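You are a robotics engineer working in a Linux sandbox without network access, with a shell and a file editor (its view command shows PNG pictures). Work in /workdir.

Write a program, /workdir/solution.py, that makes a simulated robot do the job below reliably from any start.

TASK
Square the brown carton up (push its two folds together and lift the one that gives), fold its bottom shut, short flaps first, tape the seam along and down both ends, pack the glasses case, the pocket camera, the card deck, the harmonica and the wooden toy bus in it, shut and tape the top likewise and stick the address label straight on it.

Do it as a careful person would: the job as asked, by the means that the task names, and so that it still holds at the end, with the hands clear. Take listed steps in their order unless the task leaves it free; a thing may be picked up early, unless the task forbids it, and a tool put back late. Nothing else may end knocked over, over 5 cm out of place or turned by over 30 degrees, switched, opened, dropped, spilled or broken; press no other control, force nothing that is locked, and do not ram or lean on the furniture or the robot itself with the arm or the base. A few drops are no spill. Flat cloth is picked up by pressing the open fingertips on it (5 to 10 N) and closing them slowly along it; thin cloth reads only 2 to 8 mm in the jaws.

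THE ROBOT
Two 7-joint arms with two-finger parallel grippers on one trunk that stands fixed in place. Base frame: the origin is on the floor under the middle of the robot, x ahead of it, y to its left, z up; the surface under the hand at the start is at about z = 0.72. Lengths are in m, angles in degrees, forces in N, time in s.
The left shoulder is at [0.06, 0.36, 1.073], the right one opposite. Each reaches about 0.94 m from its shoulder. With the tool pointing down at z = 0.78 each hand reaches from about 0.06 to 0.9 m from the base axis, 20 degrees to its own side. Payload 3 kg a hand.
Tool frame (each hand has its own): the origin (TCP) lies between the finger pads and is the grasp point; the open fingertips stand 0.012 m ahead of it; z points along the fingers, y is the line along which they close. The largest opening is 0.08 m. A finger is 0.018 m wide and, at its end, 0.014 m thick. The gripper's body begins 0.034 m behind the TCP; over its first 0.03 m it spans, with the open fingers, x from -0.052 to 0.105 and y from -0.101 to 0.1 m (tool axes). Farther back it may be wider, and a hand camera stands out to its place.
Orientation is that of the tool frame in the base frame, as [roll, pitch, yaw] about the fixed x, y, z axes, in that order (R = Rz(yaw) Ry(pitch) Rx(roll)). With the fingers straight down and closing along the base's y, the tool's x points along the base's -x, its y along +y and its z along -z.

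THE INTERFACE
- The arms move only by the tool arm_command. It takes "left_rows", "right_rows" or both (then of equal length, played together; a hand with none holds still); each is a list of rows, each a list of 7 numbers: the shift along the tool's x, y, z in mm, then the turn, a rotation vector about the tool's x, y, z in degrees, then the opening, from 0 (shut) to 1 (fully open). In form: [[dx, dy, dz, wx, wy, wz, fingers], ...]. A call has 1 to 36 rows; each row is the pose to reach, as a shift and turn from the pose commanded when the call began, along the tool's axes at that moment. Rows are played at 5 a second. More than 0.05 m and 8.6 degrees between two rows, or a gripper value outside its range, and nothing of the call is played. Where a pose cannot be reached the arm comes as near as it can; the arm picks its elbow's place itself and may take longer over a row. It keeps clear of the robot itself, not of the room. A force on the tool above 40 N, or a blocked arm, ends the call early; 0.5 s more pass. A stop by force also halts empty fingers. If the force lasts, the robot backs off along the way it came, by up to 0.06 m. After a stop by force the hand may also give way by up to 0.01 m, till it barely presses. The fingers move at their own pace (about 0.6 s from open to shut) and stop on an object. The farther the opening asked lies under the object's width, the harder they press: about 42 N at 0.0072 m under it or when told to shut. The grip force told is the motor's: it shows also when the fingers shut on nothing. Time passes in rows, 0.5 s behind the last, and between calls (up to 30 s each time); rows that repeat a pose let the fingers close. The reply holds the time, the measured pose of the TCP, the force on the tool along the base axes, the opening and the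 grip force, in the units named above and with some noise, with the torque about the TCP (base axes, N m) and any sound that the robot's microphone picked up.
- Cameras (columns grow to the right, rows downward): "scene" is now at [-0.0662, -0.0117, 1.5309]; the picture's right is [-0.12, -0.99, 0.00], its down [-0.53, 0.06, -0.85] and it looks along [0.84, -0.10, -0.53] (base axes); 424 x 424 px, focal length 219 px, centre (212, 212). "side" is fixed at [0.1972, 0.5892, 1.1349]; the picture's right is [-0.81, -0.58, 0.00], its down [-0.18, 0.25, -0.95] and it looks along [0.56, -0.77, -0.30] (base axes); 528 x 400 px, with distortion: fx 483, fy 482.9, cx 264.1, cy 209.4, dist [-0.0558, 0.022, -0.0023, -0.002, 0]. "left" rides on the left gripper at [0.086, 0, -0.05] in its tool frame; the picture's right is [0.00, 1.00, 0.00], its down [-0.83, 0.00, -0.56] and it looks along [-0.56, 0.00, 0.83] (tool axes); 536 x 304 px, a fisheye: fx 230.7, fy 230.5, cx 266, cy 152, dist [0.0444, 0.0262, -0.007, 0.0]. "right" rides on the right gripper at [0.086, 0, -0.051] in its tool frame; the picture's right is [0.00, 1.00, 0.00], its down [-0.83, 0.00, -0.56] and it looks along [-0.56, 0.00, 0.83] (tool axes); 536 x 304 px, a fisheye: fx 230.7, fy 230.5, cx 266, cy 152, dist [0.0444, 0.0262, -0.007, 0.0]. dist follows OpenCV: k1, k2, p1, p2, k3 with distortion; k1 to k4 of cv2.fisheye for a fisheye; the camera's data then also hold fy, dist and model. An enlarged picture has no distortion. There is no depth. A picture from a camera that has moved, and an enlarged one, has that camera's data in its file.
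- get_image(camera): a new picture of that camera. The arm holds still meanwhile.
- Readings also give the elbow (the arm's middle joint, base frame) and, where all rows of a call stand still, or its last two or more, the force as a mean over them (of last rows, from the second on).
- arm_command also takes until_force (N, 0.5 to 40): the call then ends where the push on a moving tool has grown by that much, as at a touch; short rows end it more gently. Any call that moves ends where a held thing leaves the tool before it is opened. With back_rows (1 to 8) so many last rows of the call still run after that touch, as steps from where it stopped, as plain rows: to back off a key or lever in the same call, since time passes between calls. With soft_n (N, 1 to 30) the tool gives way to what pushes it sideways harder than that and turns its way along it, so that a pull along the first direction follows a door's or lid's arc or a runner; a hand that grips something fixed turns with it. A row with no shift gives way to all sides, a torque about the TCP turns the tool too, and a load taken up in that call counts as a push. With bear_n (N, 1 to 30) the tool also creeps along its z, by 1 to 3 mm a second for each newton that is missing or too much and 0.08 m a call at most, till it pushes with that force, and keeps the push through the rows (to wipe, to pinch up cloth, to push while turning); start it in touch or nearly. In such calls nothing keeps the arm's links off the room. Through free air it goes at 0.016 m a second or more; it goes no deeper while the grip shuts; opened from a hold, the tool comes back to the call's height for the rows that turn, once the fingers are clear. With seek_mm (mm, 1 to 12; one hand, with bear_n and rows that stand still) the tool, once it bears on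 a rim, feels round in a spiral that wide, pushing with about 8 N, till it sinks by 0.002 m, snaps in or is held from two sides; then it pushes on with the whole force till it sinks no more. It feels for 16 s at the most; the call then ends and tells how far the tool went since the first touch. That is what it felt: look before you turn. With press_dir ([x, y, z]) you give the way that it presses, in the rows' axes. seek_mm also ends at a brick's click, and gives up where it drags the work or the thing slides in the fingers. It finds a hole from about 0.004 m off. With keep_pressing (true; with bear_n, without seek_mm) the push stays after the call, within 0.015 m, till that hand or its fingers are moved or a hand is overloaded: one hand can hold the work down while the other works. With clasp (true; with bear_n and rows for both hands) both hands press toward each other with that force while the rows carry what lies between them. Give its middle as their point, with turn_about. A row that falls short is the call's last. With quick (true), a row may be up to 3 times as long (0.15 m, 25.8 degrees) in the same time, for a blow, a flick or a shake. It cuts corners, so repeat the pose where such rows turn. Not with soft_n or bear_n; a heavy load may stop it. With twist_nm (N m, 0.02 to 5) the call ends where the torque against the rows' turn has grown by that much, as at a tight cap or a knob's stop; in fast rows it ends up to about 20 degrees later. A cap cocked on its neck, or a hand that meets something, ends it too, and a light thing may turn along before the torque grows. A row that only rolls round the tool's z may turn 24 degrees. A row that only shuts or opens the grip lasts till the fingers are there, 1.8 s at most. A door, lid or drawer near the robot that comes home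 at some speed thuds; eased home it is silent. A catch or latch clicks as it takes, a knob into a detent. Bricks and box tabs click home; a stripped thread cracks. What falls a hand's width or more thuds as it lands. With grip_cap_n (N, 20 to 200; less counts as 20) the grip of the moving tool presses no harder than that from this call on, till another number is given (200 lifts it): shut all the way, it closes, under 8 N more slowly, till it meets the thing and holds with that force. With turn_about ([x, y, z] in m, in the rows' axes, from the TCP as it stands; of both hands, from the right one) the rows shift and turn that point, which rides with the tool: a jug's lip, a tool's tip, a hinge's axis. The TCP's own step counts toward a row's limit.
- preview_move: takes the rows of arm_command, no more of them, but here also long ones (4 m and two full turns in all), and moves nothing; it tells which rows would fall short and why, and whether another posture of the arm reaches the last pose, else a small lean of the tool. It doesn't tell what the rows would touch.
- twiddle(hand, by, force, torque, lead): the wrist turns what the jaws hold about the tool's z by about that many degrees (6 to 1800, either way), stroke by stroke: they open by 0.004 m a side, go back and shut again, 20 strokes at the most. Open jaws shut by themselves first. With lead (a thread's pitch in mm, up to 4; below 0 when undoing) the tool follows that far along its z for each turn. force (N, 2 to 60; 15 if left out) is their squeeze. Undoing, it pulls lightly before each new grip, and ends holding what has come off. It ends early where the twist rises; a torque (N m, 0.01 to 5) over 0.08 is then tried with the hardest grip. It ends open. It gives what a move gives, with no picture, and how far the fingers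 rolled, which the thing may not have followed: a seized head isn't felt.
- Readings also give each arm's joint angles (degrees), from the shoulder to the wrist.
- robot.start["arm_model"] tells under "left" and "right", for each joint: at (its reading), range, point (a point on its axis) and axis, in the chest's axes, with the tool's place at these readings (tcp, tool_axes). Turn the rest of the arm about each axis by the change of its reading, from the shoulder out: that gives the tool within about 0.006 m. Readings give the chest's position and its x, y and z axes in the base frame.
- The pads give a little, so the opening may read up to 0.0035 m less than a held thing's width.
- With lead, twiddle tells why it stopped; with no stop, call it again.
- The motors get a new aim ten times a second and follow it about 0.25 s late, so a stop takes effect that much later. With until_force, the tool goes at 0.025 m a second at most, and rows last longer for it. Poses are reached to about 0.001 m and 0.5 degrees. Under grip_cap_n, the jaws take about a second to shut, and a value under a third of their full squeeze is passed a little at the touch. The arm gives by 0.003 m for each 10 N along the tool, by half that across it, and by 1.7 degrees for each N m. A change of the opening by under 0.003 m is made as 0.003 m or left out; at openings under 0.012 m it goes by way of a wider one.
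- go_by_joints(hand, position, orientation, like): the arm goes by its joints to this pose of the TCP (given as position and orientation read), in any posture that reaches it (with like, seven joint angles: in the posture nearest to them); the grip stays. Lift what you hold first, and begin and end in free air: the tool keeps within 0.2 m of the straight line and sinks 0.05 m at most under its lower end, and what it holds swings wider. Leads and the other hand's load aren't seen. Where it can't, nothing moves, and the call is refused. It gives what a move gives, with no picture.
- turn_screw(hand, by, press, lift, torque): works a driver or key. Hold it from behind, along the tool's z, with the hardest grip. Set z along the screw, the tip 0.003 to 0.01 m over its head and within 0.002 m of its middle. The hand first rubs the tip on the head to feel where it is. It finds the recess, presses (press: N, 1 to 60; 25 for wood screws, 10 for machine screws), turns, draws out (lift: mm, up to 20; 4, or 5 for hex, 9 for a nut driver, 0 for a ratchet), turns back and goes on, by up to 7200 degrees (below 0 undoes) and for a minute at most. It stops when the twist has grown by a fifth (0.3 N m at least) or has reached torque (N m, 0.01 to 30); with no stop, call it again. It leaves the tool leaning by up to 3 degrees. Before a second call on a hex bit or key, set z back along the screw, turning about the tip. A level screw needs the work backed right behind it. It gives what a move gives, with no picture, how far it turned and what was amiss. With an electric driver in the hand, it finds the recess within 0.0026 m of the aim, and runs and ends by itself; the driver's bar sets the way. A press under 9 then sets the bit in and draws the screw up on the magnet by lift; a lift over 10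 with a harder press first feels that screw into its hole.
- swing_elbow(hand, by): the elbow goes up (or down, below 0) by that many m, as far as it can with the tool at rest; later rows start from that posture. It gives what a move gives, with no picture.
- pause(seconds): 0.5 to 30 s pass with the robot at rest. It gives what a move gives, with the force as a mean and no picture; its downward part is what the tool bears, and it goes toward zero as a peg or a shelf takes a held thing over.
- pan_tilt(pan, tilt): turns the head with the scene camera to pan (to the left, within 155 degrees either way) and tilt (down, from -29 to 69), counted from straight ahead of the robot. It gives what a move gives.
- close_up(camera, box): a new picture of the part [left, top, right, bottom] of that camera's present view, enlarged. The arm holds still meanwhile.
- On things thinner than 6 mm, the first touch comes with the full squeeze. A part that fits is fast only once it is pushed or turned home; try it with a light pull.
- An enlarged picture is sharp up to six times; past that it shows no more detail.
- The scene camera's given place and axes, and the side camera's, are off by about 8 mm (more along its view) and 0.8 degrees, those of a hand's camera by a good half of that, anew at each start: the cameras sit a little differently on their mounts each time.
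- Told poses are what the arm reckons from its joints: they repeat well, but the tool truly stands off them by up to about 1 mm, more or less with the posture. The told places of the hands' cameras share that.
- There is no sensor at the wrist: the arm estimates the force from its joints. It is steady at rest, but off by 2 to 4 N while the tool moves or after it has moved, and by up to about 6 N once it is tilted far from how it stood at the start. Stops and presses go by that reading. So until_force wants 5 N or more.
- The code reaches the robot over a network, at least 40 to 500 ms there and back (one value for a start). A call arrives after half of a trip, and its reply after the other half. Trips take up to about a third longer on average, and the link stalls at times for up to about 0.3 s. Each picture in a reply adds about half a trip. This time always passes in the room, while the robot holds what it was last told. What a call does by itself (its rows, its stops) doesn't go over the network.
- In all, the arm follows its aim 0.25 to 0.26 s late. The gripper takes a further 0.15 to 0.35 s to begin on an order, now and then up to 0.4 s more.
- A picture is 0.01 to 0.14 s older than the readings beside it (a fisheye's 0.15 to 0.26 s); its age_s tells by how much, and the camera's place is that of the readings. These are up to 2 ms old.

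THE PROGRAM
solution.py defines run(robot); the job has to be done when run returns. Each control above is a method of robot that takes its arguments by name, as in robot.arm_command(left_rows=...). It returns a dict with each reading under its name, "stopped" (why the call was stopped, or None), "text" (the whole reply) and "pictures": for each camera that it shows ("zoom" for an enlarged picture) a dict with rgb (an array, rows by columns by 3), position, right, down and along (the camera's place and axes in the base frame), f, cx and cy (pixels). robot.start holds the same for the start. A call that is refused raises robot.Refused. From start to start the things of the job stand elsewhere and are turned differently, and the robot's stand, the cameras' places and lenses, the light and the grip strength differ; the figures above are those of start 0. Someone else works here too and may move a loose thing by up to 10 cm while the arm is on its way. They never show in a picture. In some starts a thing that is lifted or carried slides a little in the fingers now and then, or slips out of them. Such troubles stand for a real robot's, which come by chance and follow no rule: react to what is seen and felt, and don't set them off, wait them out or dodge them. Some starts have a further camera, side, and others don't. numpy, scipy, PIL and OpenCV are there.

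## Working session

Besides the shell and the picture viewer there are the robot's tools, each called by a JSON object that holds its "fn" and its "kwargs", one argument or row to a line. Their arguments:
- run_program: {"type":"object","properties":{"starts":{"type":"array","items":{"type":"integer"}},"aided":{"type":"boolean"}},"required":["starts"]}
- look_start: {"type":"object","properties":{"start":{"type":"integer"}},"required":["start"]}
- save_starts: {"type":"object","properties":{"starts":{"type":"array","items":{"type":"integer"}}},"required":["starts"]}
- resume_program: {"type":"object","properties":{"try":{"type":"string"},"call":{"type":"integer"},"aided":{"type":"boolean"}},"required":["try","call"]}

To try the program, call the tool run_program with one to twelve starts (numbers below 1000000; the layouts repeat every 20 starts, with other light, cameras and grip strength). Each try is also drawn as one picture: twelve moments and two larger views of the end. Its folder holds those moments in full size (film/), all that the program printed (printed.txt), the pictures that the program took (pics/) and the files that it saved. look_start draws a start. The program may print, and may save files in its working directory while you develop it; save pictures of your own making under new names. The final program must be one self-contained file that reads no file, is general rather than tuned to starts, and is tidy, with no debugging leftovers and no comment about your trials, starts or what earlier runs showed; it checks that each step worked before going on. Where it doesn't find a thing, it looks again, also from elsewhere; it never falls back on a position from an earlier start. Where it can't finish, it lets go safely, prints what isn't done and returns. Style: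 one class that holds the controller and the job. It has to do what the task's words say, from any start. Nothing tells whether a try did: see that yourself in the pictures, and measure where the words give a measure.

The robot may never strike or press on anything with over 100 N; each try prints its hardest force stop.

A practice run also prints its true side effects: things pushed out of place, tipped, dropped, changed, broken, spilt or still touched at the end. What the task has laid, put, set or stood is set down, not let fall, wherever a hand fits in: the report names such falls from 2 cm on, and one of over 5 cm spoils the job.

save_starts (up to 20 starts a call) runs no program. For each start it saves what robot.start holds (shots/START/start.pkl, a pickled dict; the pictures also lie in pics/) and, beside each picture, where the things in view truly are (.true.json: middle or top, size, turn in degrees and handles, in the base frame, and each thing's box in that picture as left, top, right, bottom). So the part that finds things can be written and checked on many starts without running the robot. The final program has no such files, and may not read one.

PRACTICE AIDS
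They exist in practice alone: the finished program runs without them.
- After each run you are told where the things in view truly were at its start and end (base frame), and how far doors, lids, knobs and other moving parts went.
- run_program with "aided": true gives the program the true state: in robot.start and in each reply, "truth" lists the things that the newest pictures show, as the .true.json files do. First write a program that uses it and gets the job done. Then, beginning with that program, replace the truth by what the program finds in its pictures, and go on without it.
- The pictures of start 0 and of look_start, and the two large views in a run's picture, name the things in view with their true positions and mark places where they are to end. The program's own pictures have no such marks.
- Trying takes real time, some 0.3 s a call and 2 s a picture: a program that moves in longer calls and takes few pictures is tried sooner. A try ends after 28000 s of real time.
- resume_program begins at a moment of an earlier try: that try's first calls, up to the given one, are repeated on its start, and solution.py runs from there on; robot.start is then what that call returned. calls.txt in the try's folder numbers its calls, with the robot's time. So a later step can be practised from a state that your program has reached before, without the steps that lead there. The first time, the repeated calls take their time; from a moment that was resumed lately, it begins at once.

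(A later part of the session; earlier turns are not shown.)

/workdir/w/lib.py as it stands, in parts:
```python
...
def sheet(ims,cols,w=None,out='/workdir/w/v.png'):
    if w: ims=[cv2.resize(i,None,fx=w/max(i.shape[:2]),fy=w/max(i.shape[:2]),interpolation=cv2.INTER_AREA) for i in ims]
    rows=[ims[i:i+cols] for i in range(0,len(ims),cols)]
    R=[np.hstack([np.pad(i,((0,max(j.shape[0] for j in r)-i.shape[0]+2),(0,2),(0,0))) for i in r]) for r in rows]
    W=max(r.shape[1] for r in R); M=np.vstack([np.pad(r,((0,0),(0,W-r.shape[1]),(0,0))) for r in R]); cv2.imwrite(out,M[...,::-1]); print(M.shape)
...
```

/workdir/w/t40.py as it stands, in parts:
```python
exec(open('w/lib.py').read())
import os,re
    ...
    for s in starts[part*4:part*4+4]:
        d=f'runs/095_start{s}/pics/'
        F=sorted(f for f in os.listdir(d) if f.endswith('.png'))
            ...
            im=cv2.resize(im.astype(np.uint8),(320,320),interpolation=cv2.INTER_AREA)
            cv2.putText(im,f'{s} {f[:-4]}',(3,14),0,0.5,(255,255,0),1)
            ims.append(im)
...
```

View /workdir/w/v0.png

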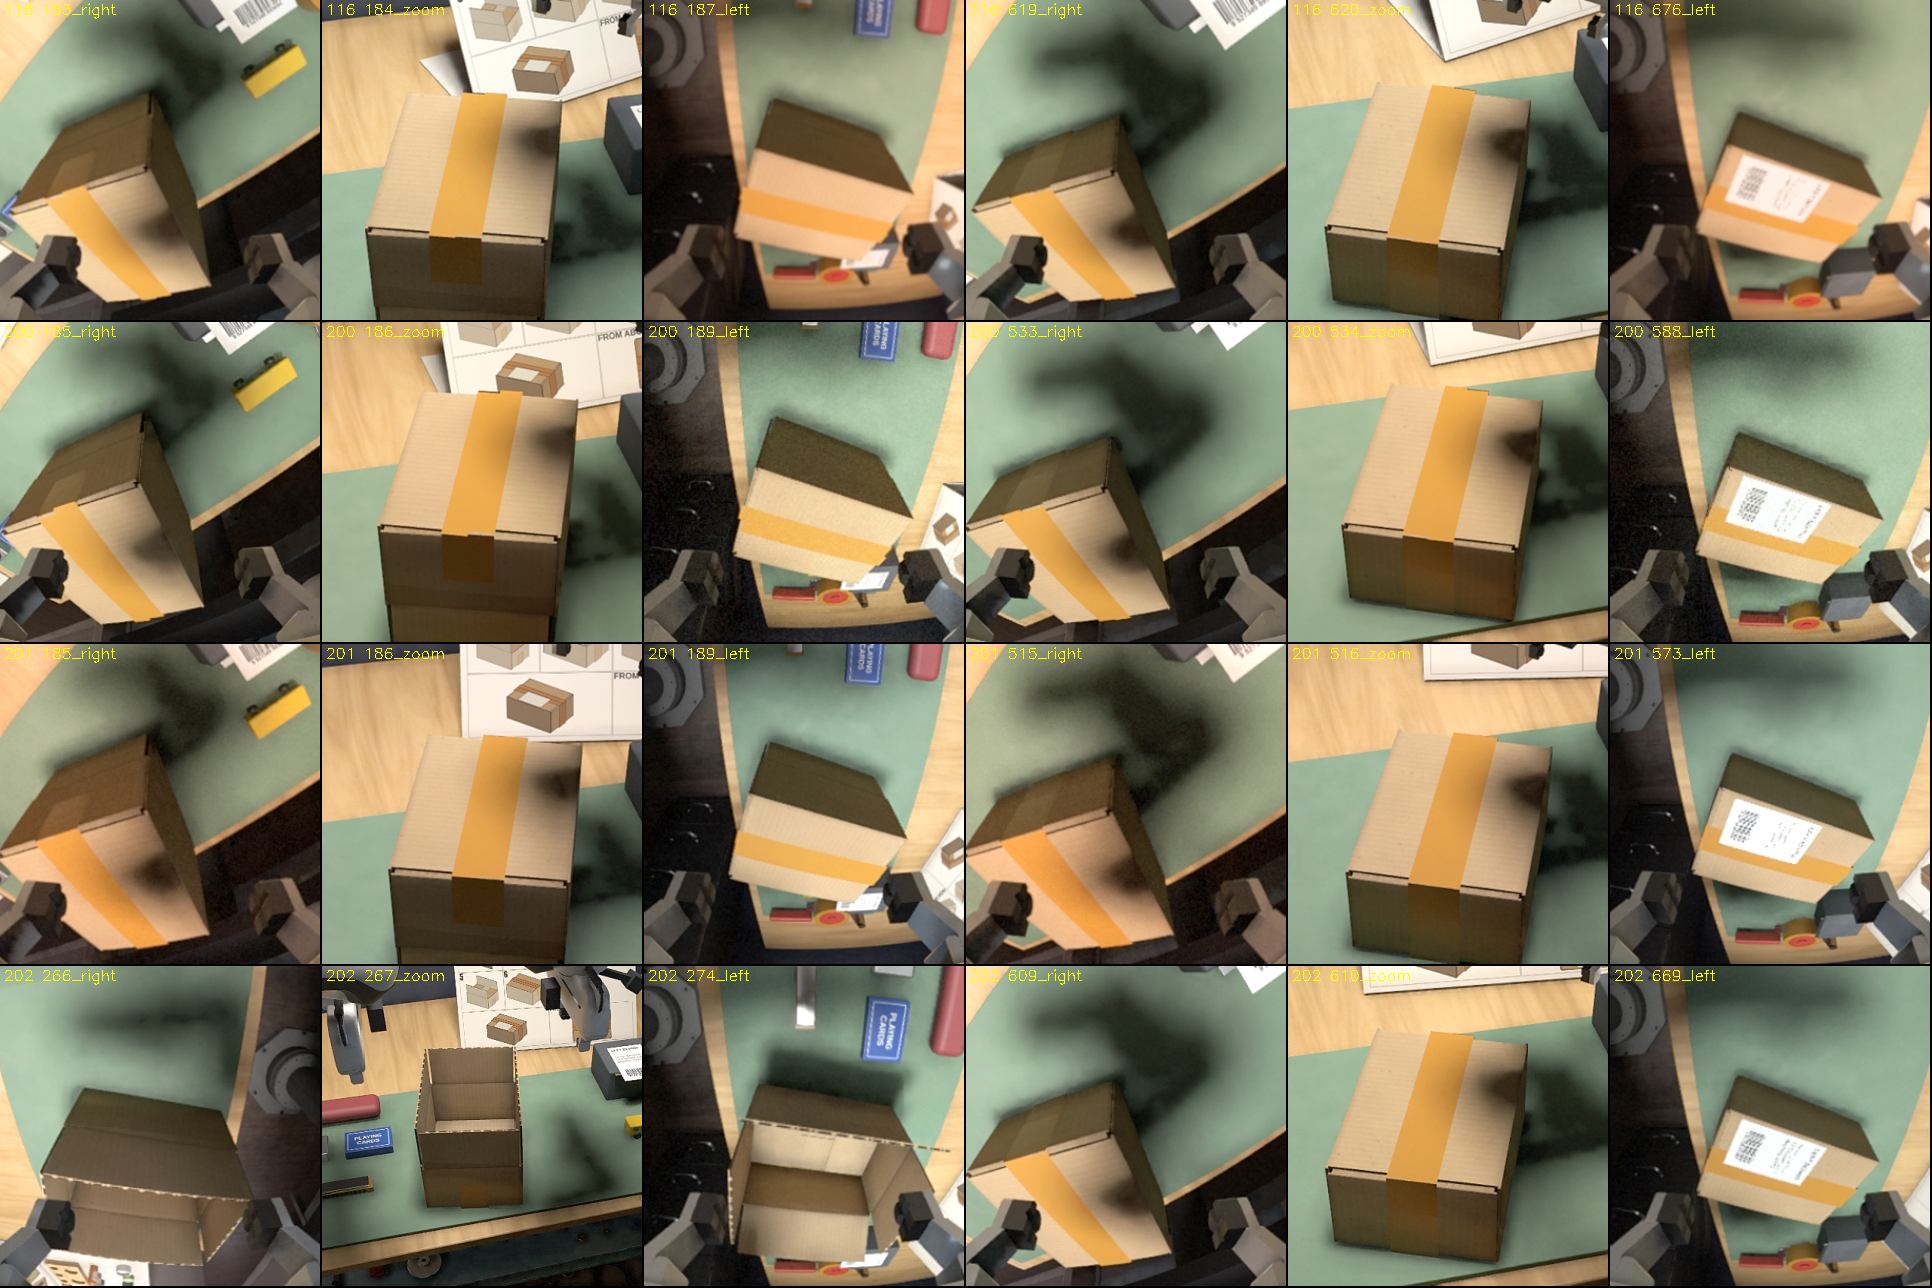

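View /workdir/w/v1.png

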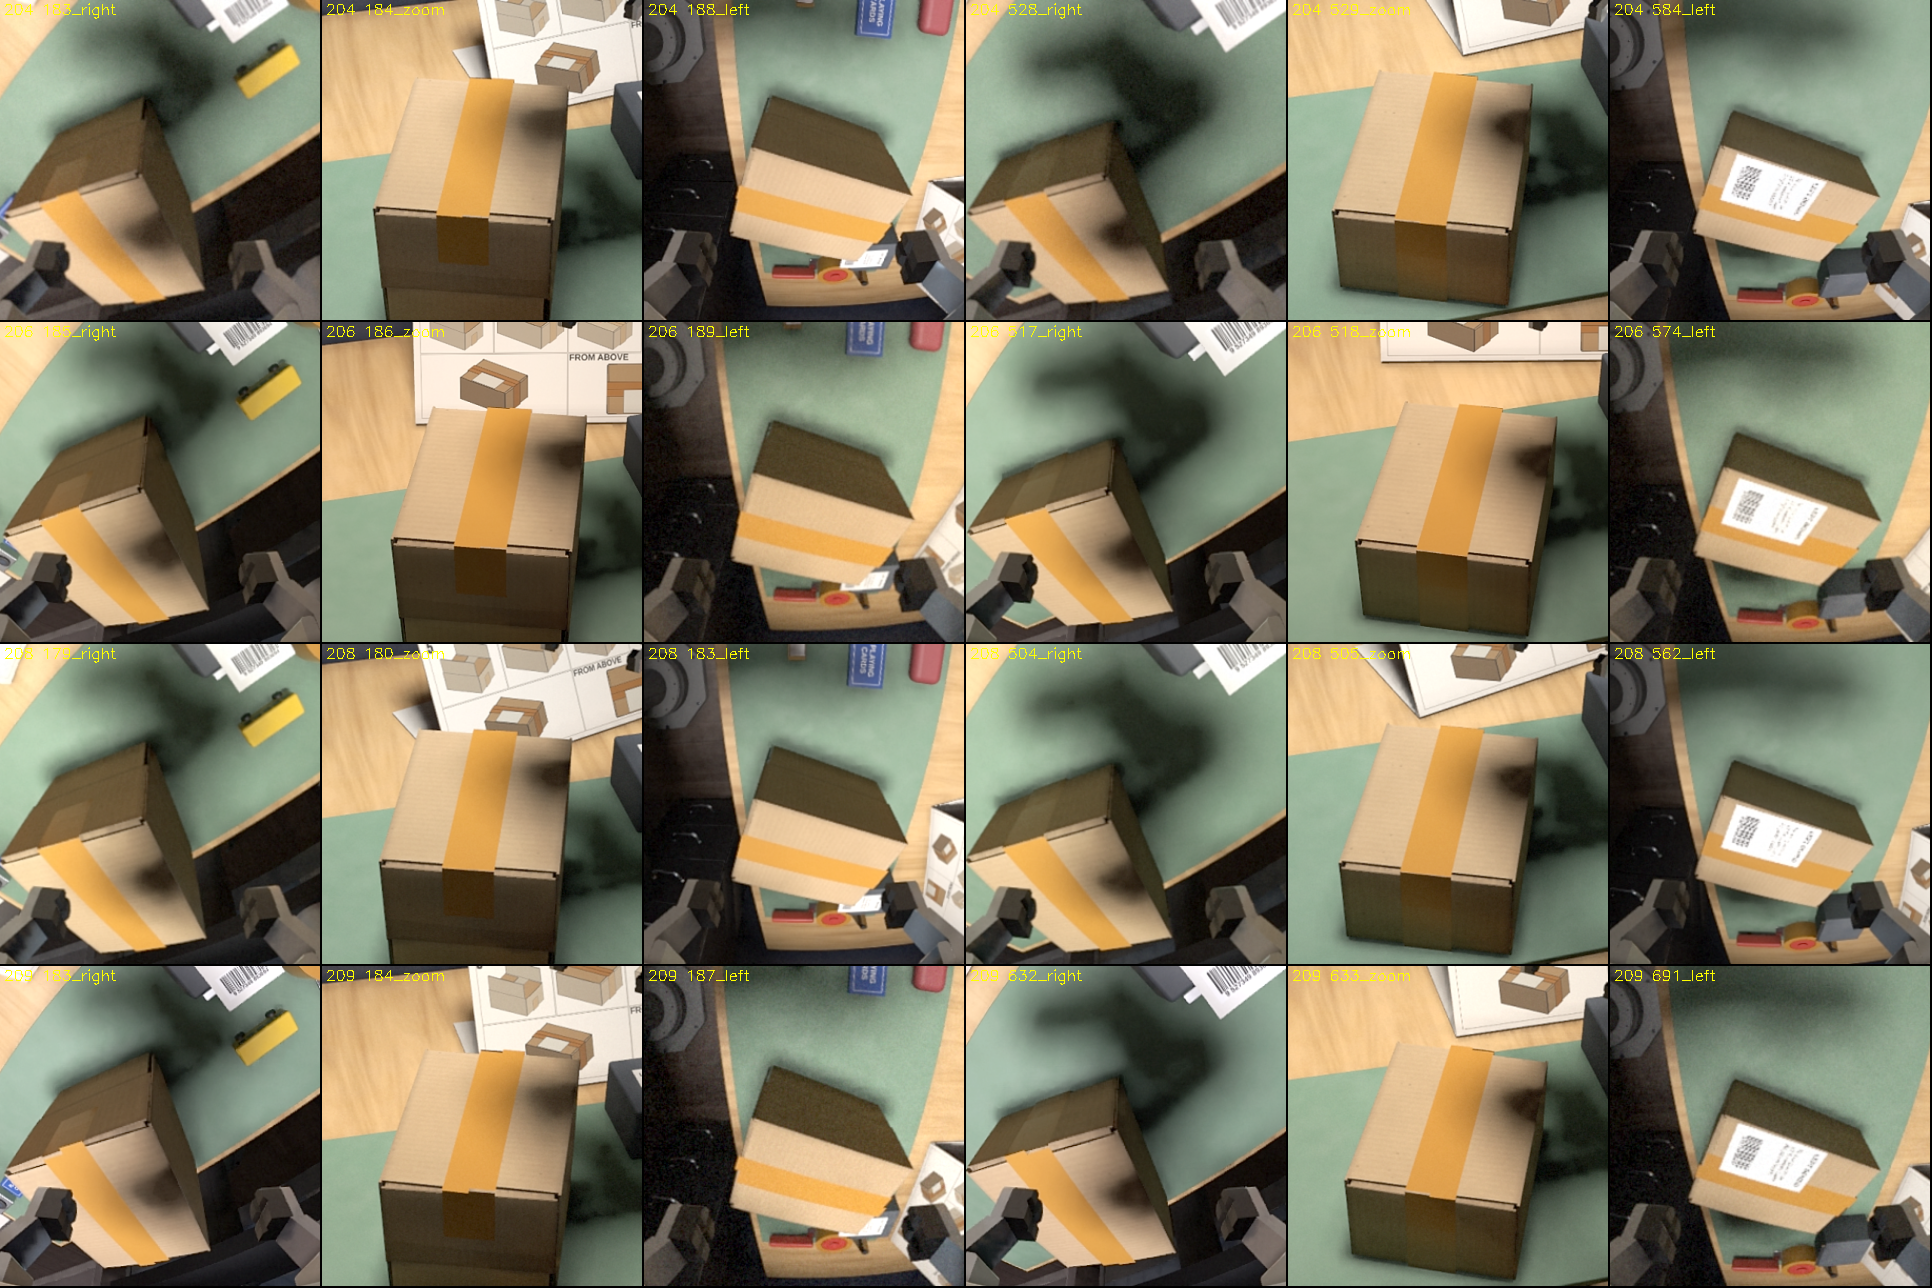

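View /workdir/w/v2.png

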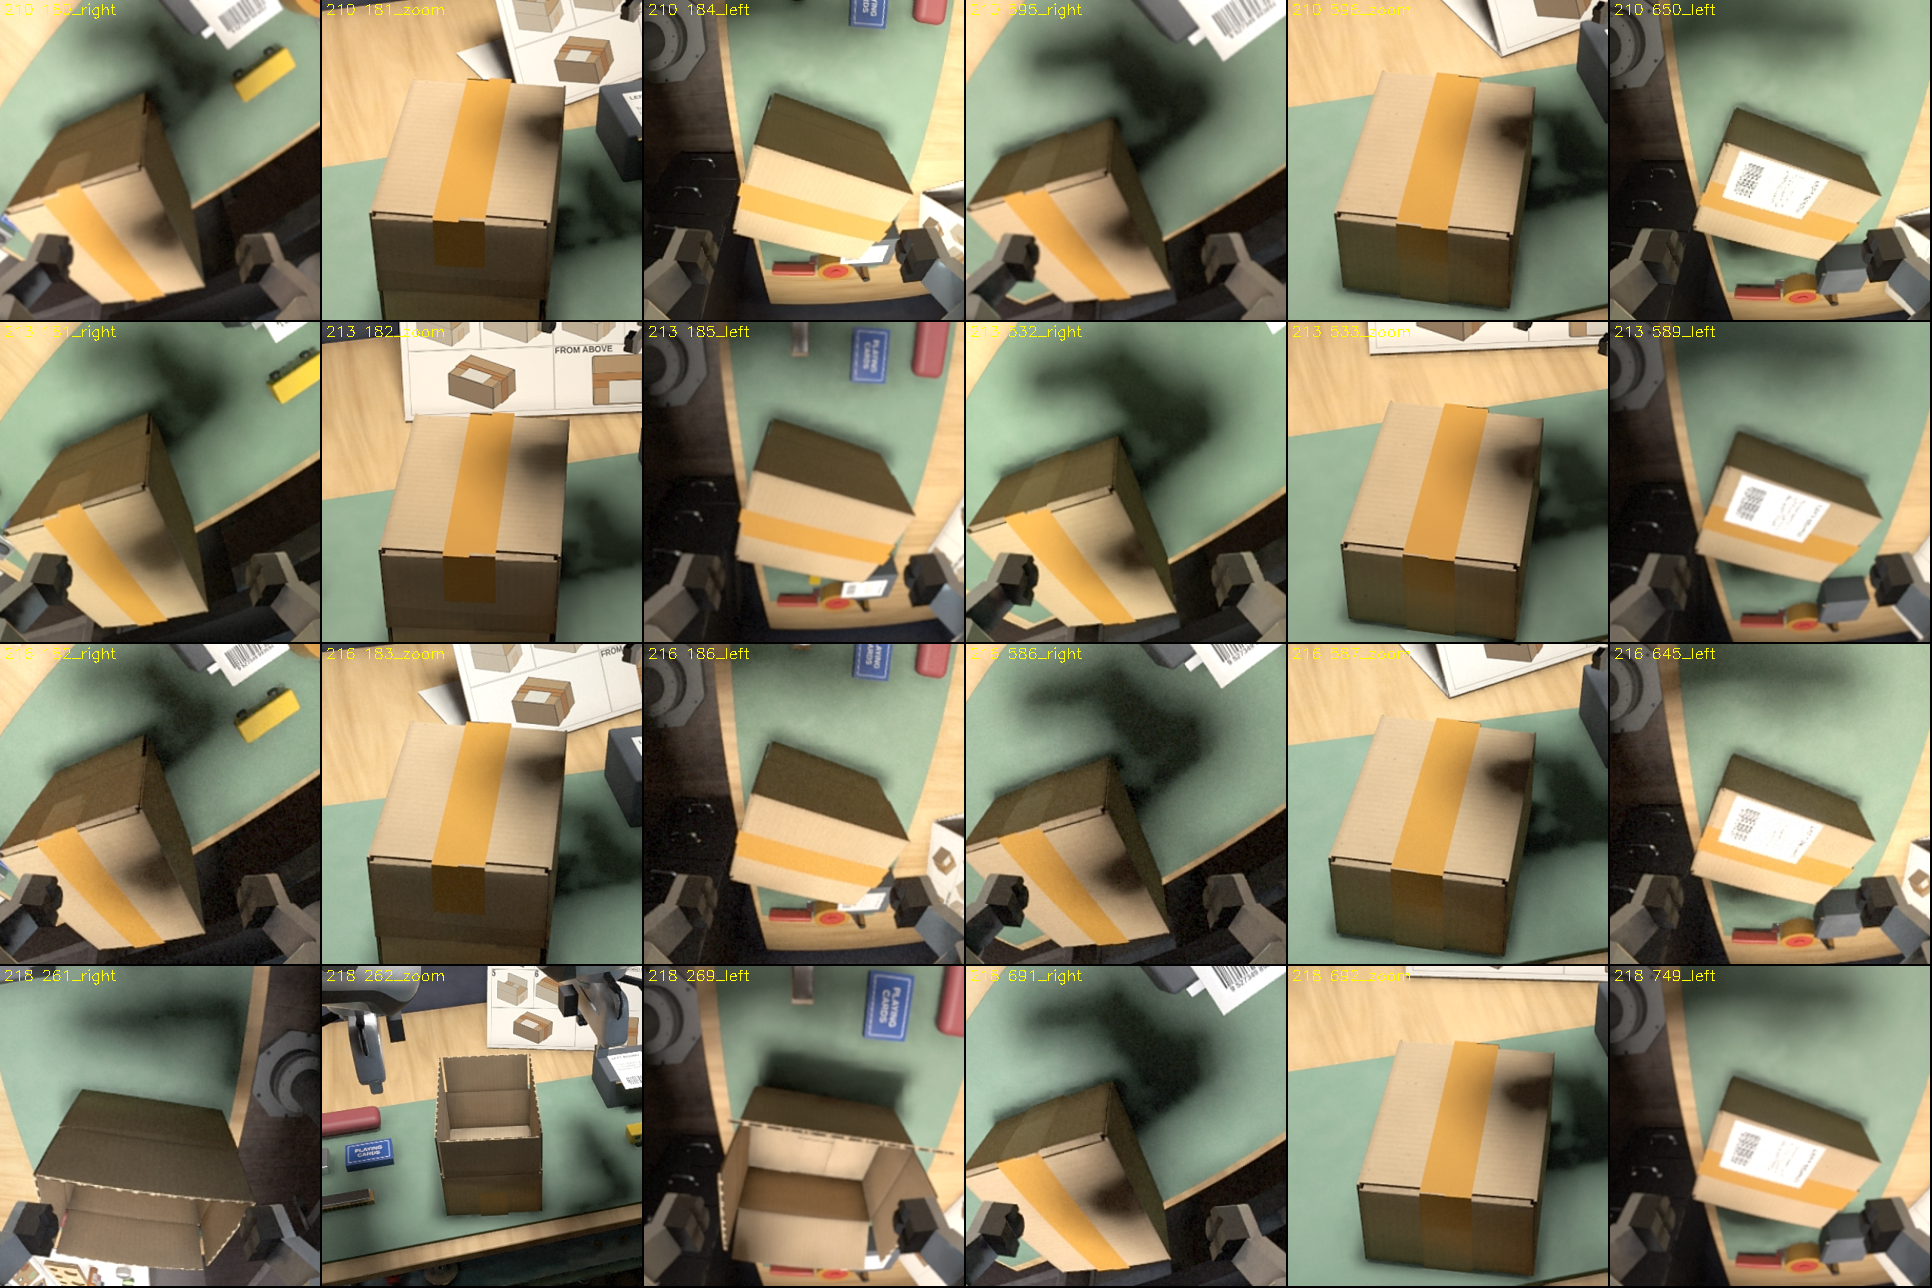

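```bash
cd /workdir; cat > w/t41.py <<'E'
exec(open('w/lib.py').read())
import os
from PIL import Image
ims=[]
for s,fs in ((202,(151,242)),(218,(148,237)),(218,(549,606)),(216,(497,586))):
    d=f'runs/095_start{s}/pics/'
    F=sorted(f for f in os.listdir(d) if f.endswith('.png'))
    for n in fs:
        i=[k for k,f in enumerate(F) if int(f[:3])==n][0]
        for f in F[i:i+3]:
            im=np.array(Image.open(d+f).convert('RGB')).astype(float)
            if 'zoom' not in f: im=im[:,116:420]
            im=255*(np.clip(im/np.percentile(im,99),0,1))**0.7
            im=cv2.resize(im.astype(np.uint8),(320,320),interpolation=cv2.INTER_AREA)
            cv2.putText(im,f'{s} {f[:-4]}',(3,14),0,0.5,(255,255,0),1)
            ims.append(im)
sheet(ims,6)
E
python w/t41.py; for s in 116 200 201 202 204 206 208 209 210 213 216 218; do echo "== $s"; cat runs/095_start$s/printed.txt; done; ls runs/095_start218
```

```text
(1288, 1932, 3)
== 116
Trying again: stopped in row 5 (right hand): the held thing left the tool; the commanded pose is now the measured one
Trying again: stopped in row 5 (right hand): the held thing left the tool; the commanded pose is now the measured one
The label lies 0.8 degrees off the carton's length.
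The carton is packed, taped and labelled.
== 200
The label lies 0.8 degrees off the carton's length.
The carton is packed, taped and labelled.
== 201
The label lies 0.5 degrees off the carton's length.
The carton is packed, taped and labelled.
== 202
Trying again: stopped in row 4 (right hand): the held thing left the tool; the commanded pose is now the measured one
Trying again: stopped in row 11 (right hand): the held thing left the tool; the commanded pose is now the measured one
The label lies 0.1 degrees off the carton's length.
The carton is packed, taped and labelled.
== 204
The label lies 0.4 degrees off the carton's length.
The carton is packed, taped and labelled.
== 206
The label lies 0.9 degrees off the carton's length.
The carton is packed, taped and labelled.
== 208
The label lies 1.6 degrees off the carton's length.
The carton is packed, taped and labelled.
== 209
Trying again: stopped in row 5 (right hand): the held thing left the tool; the commanded pose is now the measured one
Trying again: stopped in row 4 (right hand): the held thing left the tool; the commanded pose is now the measured one
The label lies 0.4 degrees off the carton's length.
The carton is packed, taped and labelled.
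== 210
Trying again: no proper hold on the card deck
Trying again: stopped in row 5 (right hand): the held thing left the tool; the commanded pose is now the measured one
The label lies 0.7 degrees off the carton's length.
The carton is packed, taped and labelled.
== 213
The label lies 0.5 degrees off the carton's length.
The carton is packed, taped and labelled.
== 216
Trying again: stopped in row 5 (right hand): the held thing left the tool; the commanded pose is now the measured one
The label lies 0.2 degrees off the carton's length.
The carton is packed, taped and labelled.
== 218
Trying again: stopped in row 5 (right hand): the held thing left the tool; the commanded pose is now the measured one
Trying again: stopped in row 5 (right hand): the held thing left the tool; the commanded pose is now the measured one
Trying again: stopped in row 5 (right hand): the held thing left the tool; the commanded pose is now the measured one
The label lies 0.5 degrees off the carton's length.
The carton is packed, taped and labelled.
calls.txt
film
film.png
pics
printed.txt
solution.py
```

View /workdir/w/v.png

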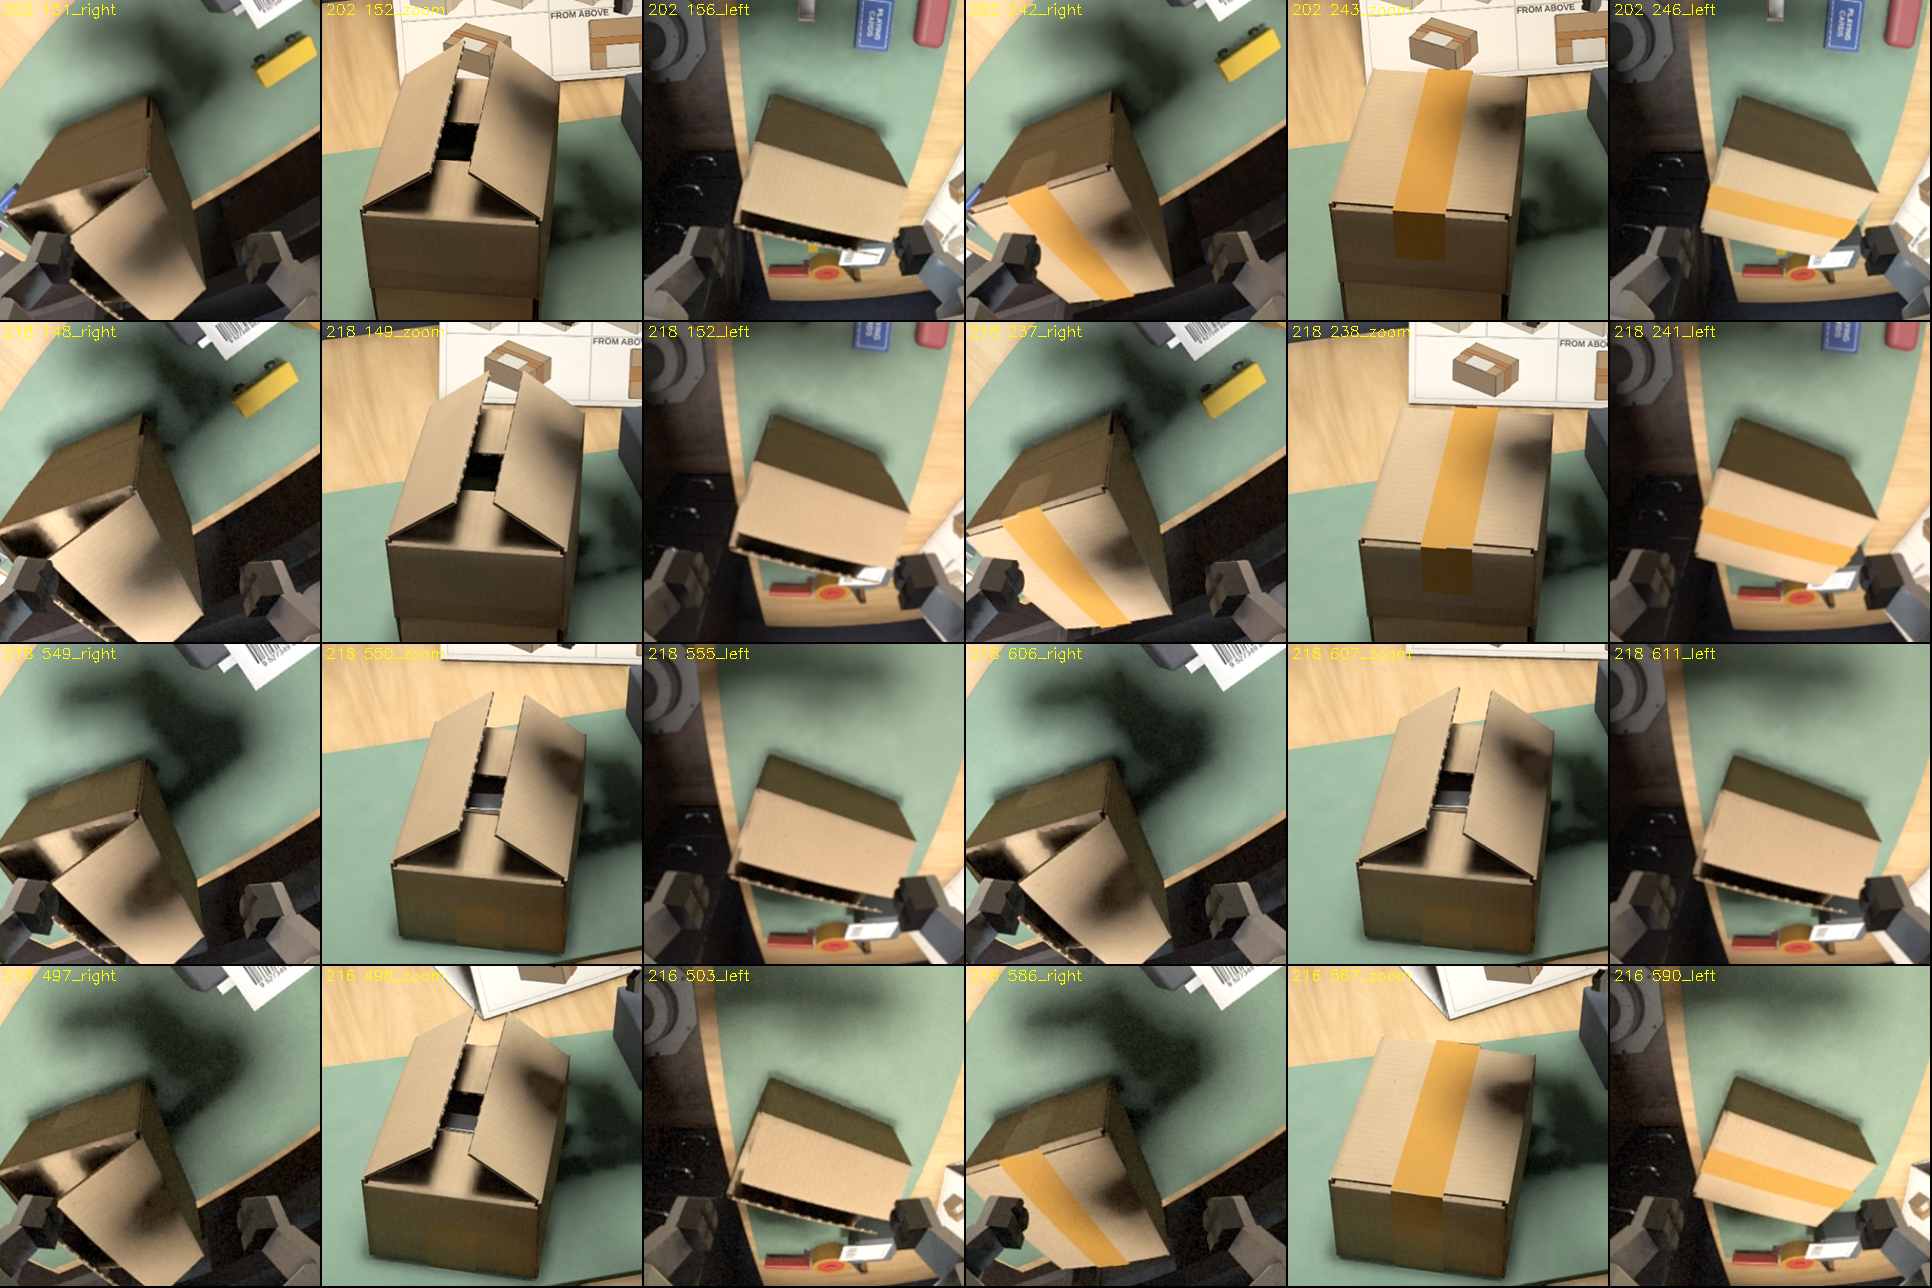

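```bash
cd /workdir; for s in 116 202 209 210 216 218; do echo "== $s"; grep -n -i "left the tool\|thud" runs/095_start$s/calls.txt | cut -c1-260; done; sed -n 128,150p runs/095_start218/calls.txt | cut -c1-240; python w/lint.py; cmp solution.py runs/095_start218/solution.py && echo identical
```

```text
== 116
== 202
== 209
== 210
== 216
== 218
128 314.6 s get_image
129 314.9 s get_image
130 315.2 s close_up
131 323.3 s arm_command
132 325.2 s arm_command
133 330.3 s arm_command
134 332.0 s arm_command
135 333.1 s arm_command
136 334.0 s arm_command
137 336.9 s arm_command
138 338.1 s pause
139 338.3 s get_image
140 340.5 s arm_command
141 341.7 s pause
142 341.9 s get_image
143 342.2 s close_up
144 347.6 s arm_command
145 352.0 s arm_command
146 353.2 s pause
147 353.4 s get_image
148 356.7 s arm_command
149 357.9 s pause
150 358.1 s get_image
1794 lines
identical
```

```bash
cd /workdir; cat > w/t42.py <<'E'
exec(open('w/lib.py').read())
import os
from PIL import Image
ims=[]
for s in (116,202,209,210,216,218):
    d=f'runs/095_start{s}/pics/'
    F=sorted(f for f in os.listdir(d) if f.endswith('.png'))
    K=[f[4:-4] for f in F]; N=[int(f[:3]) for f in F]
    hits=[]
    for i in range(3,len(F)-7):
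        if N[i]>240 and K[i:i+7]==['left','right','zoom','left','right','left','right']: hits.append(i-1)
        if N[i]>120 and K[i:i+5]==['right','zoom','left','right','zoom'] and K[i-1]=='right' and N[i]-N[i-1]<25: hits.append(i-1)
    print(s,[F[h] for h in hits])
    for h in hits:
        im=np.array(Image.open(d+F[h]).convert('RGB')).astype(float)[:,116:420]
        im=(255*(np.clip(im/np.percentile(im,99),0,1))**0.7).astype(np.uint8).copy()
        cv2.putText(im,f'{s} {F[h][:-4]}',(3,14),0,0.5,(255,255,0),1); ims.append(im)
sheet(ims,6)
E
python w/t42.py
```

```text
116 ['259_right.png', '303_right.png']
202 ['132_right.png', '453_right.png']
209 ['292_right.png', '353_right.png']
210 ['239_right.png', '282_right.png']
216 ['481_right.png']
218 ['130_right.png', '533_right.png', '590_right.png']
(612, 1836, 3)
```

View /workdir/w/v.png

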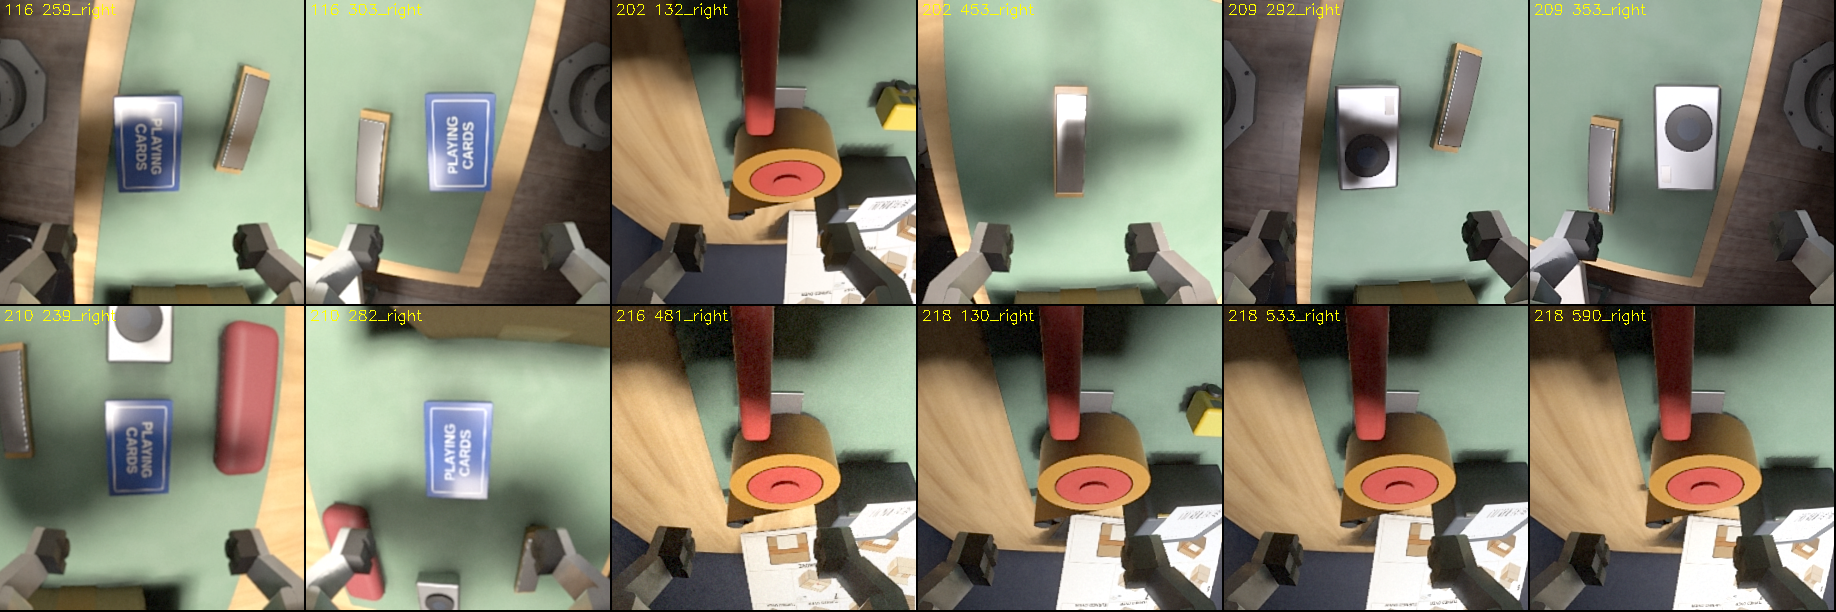

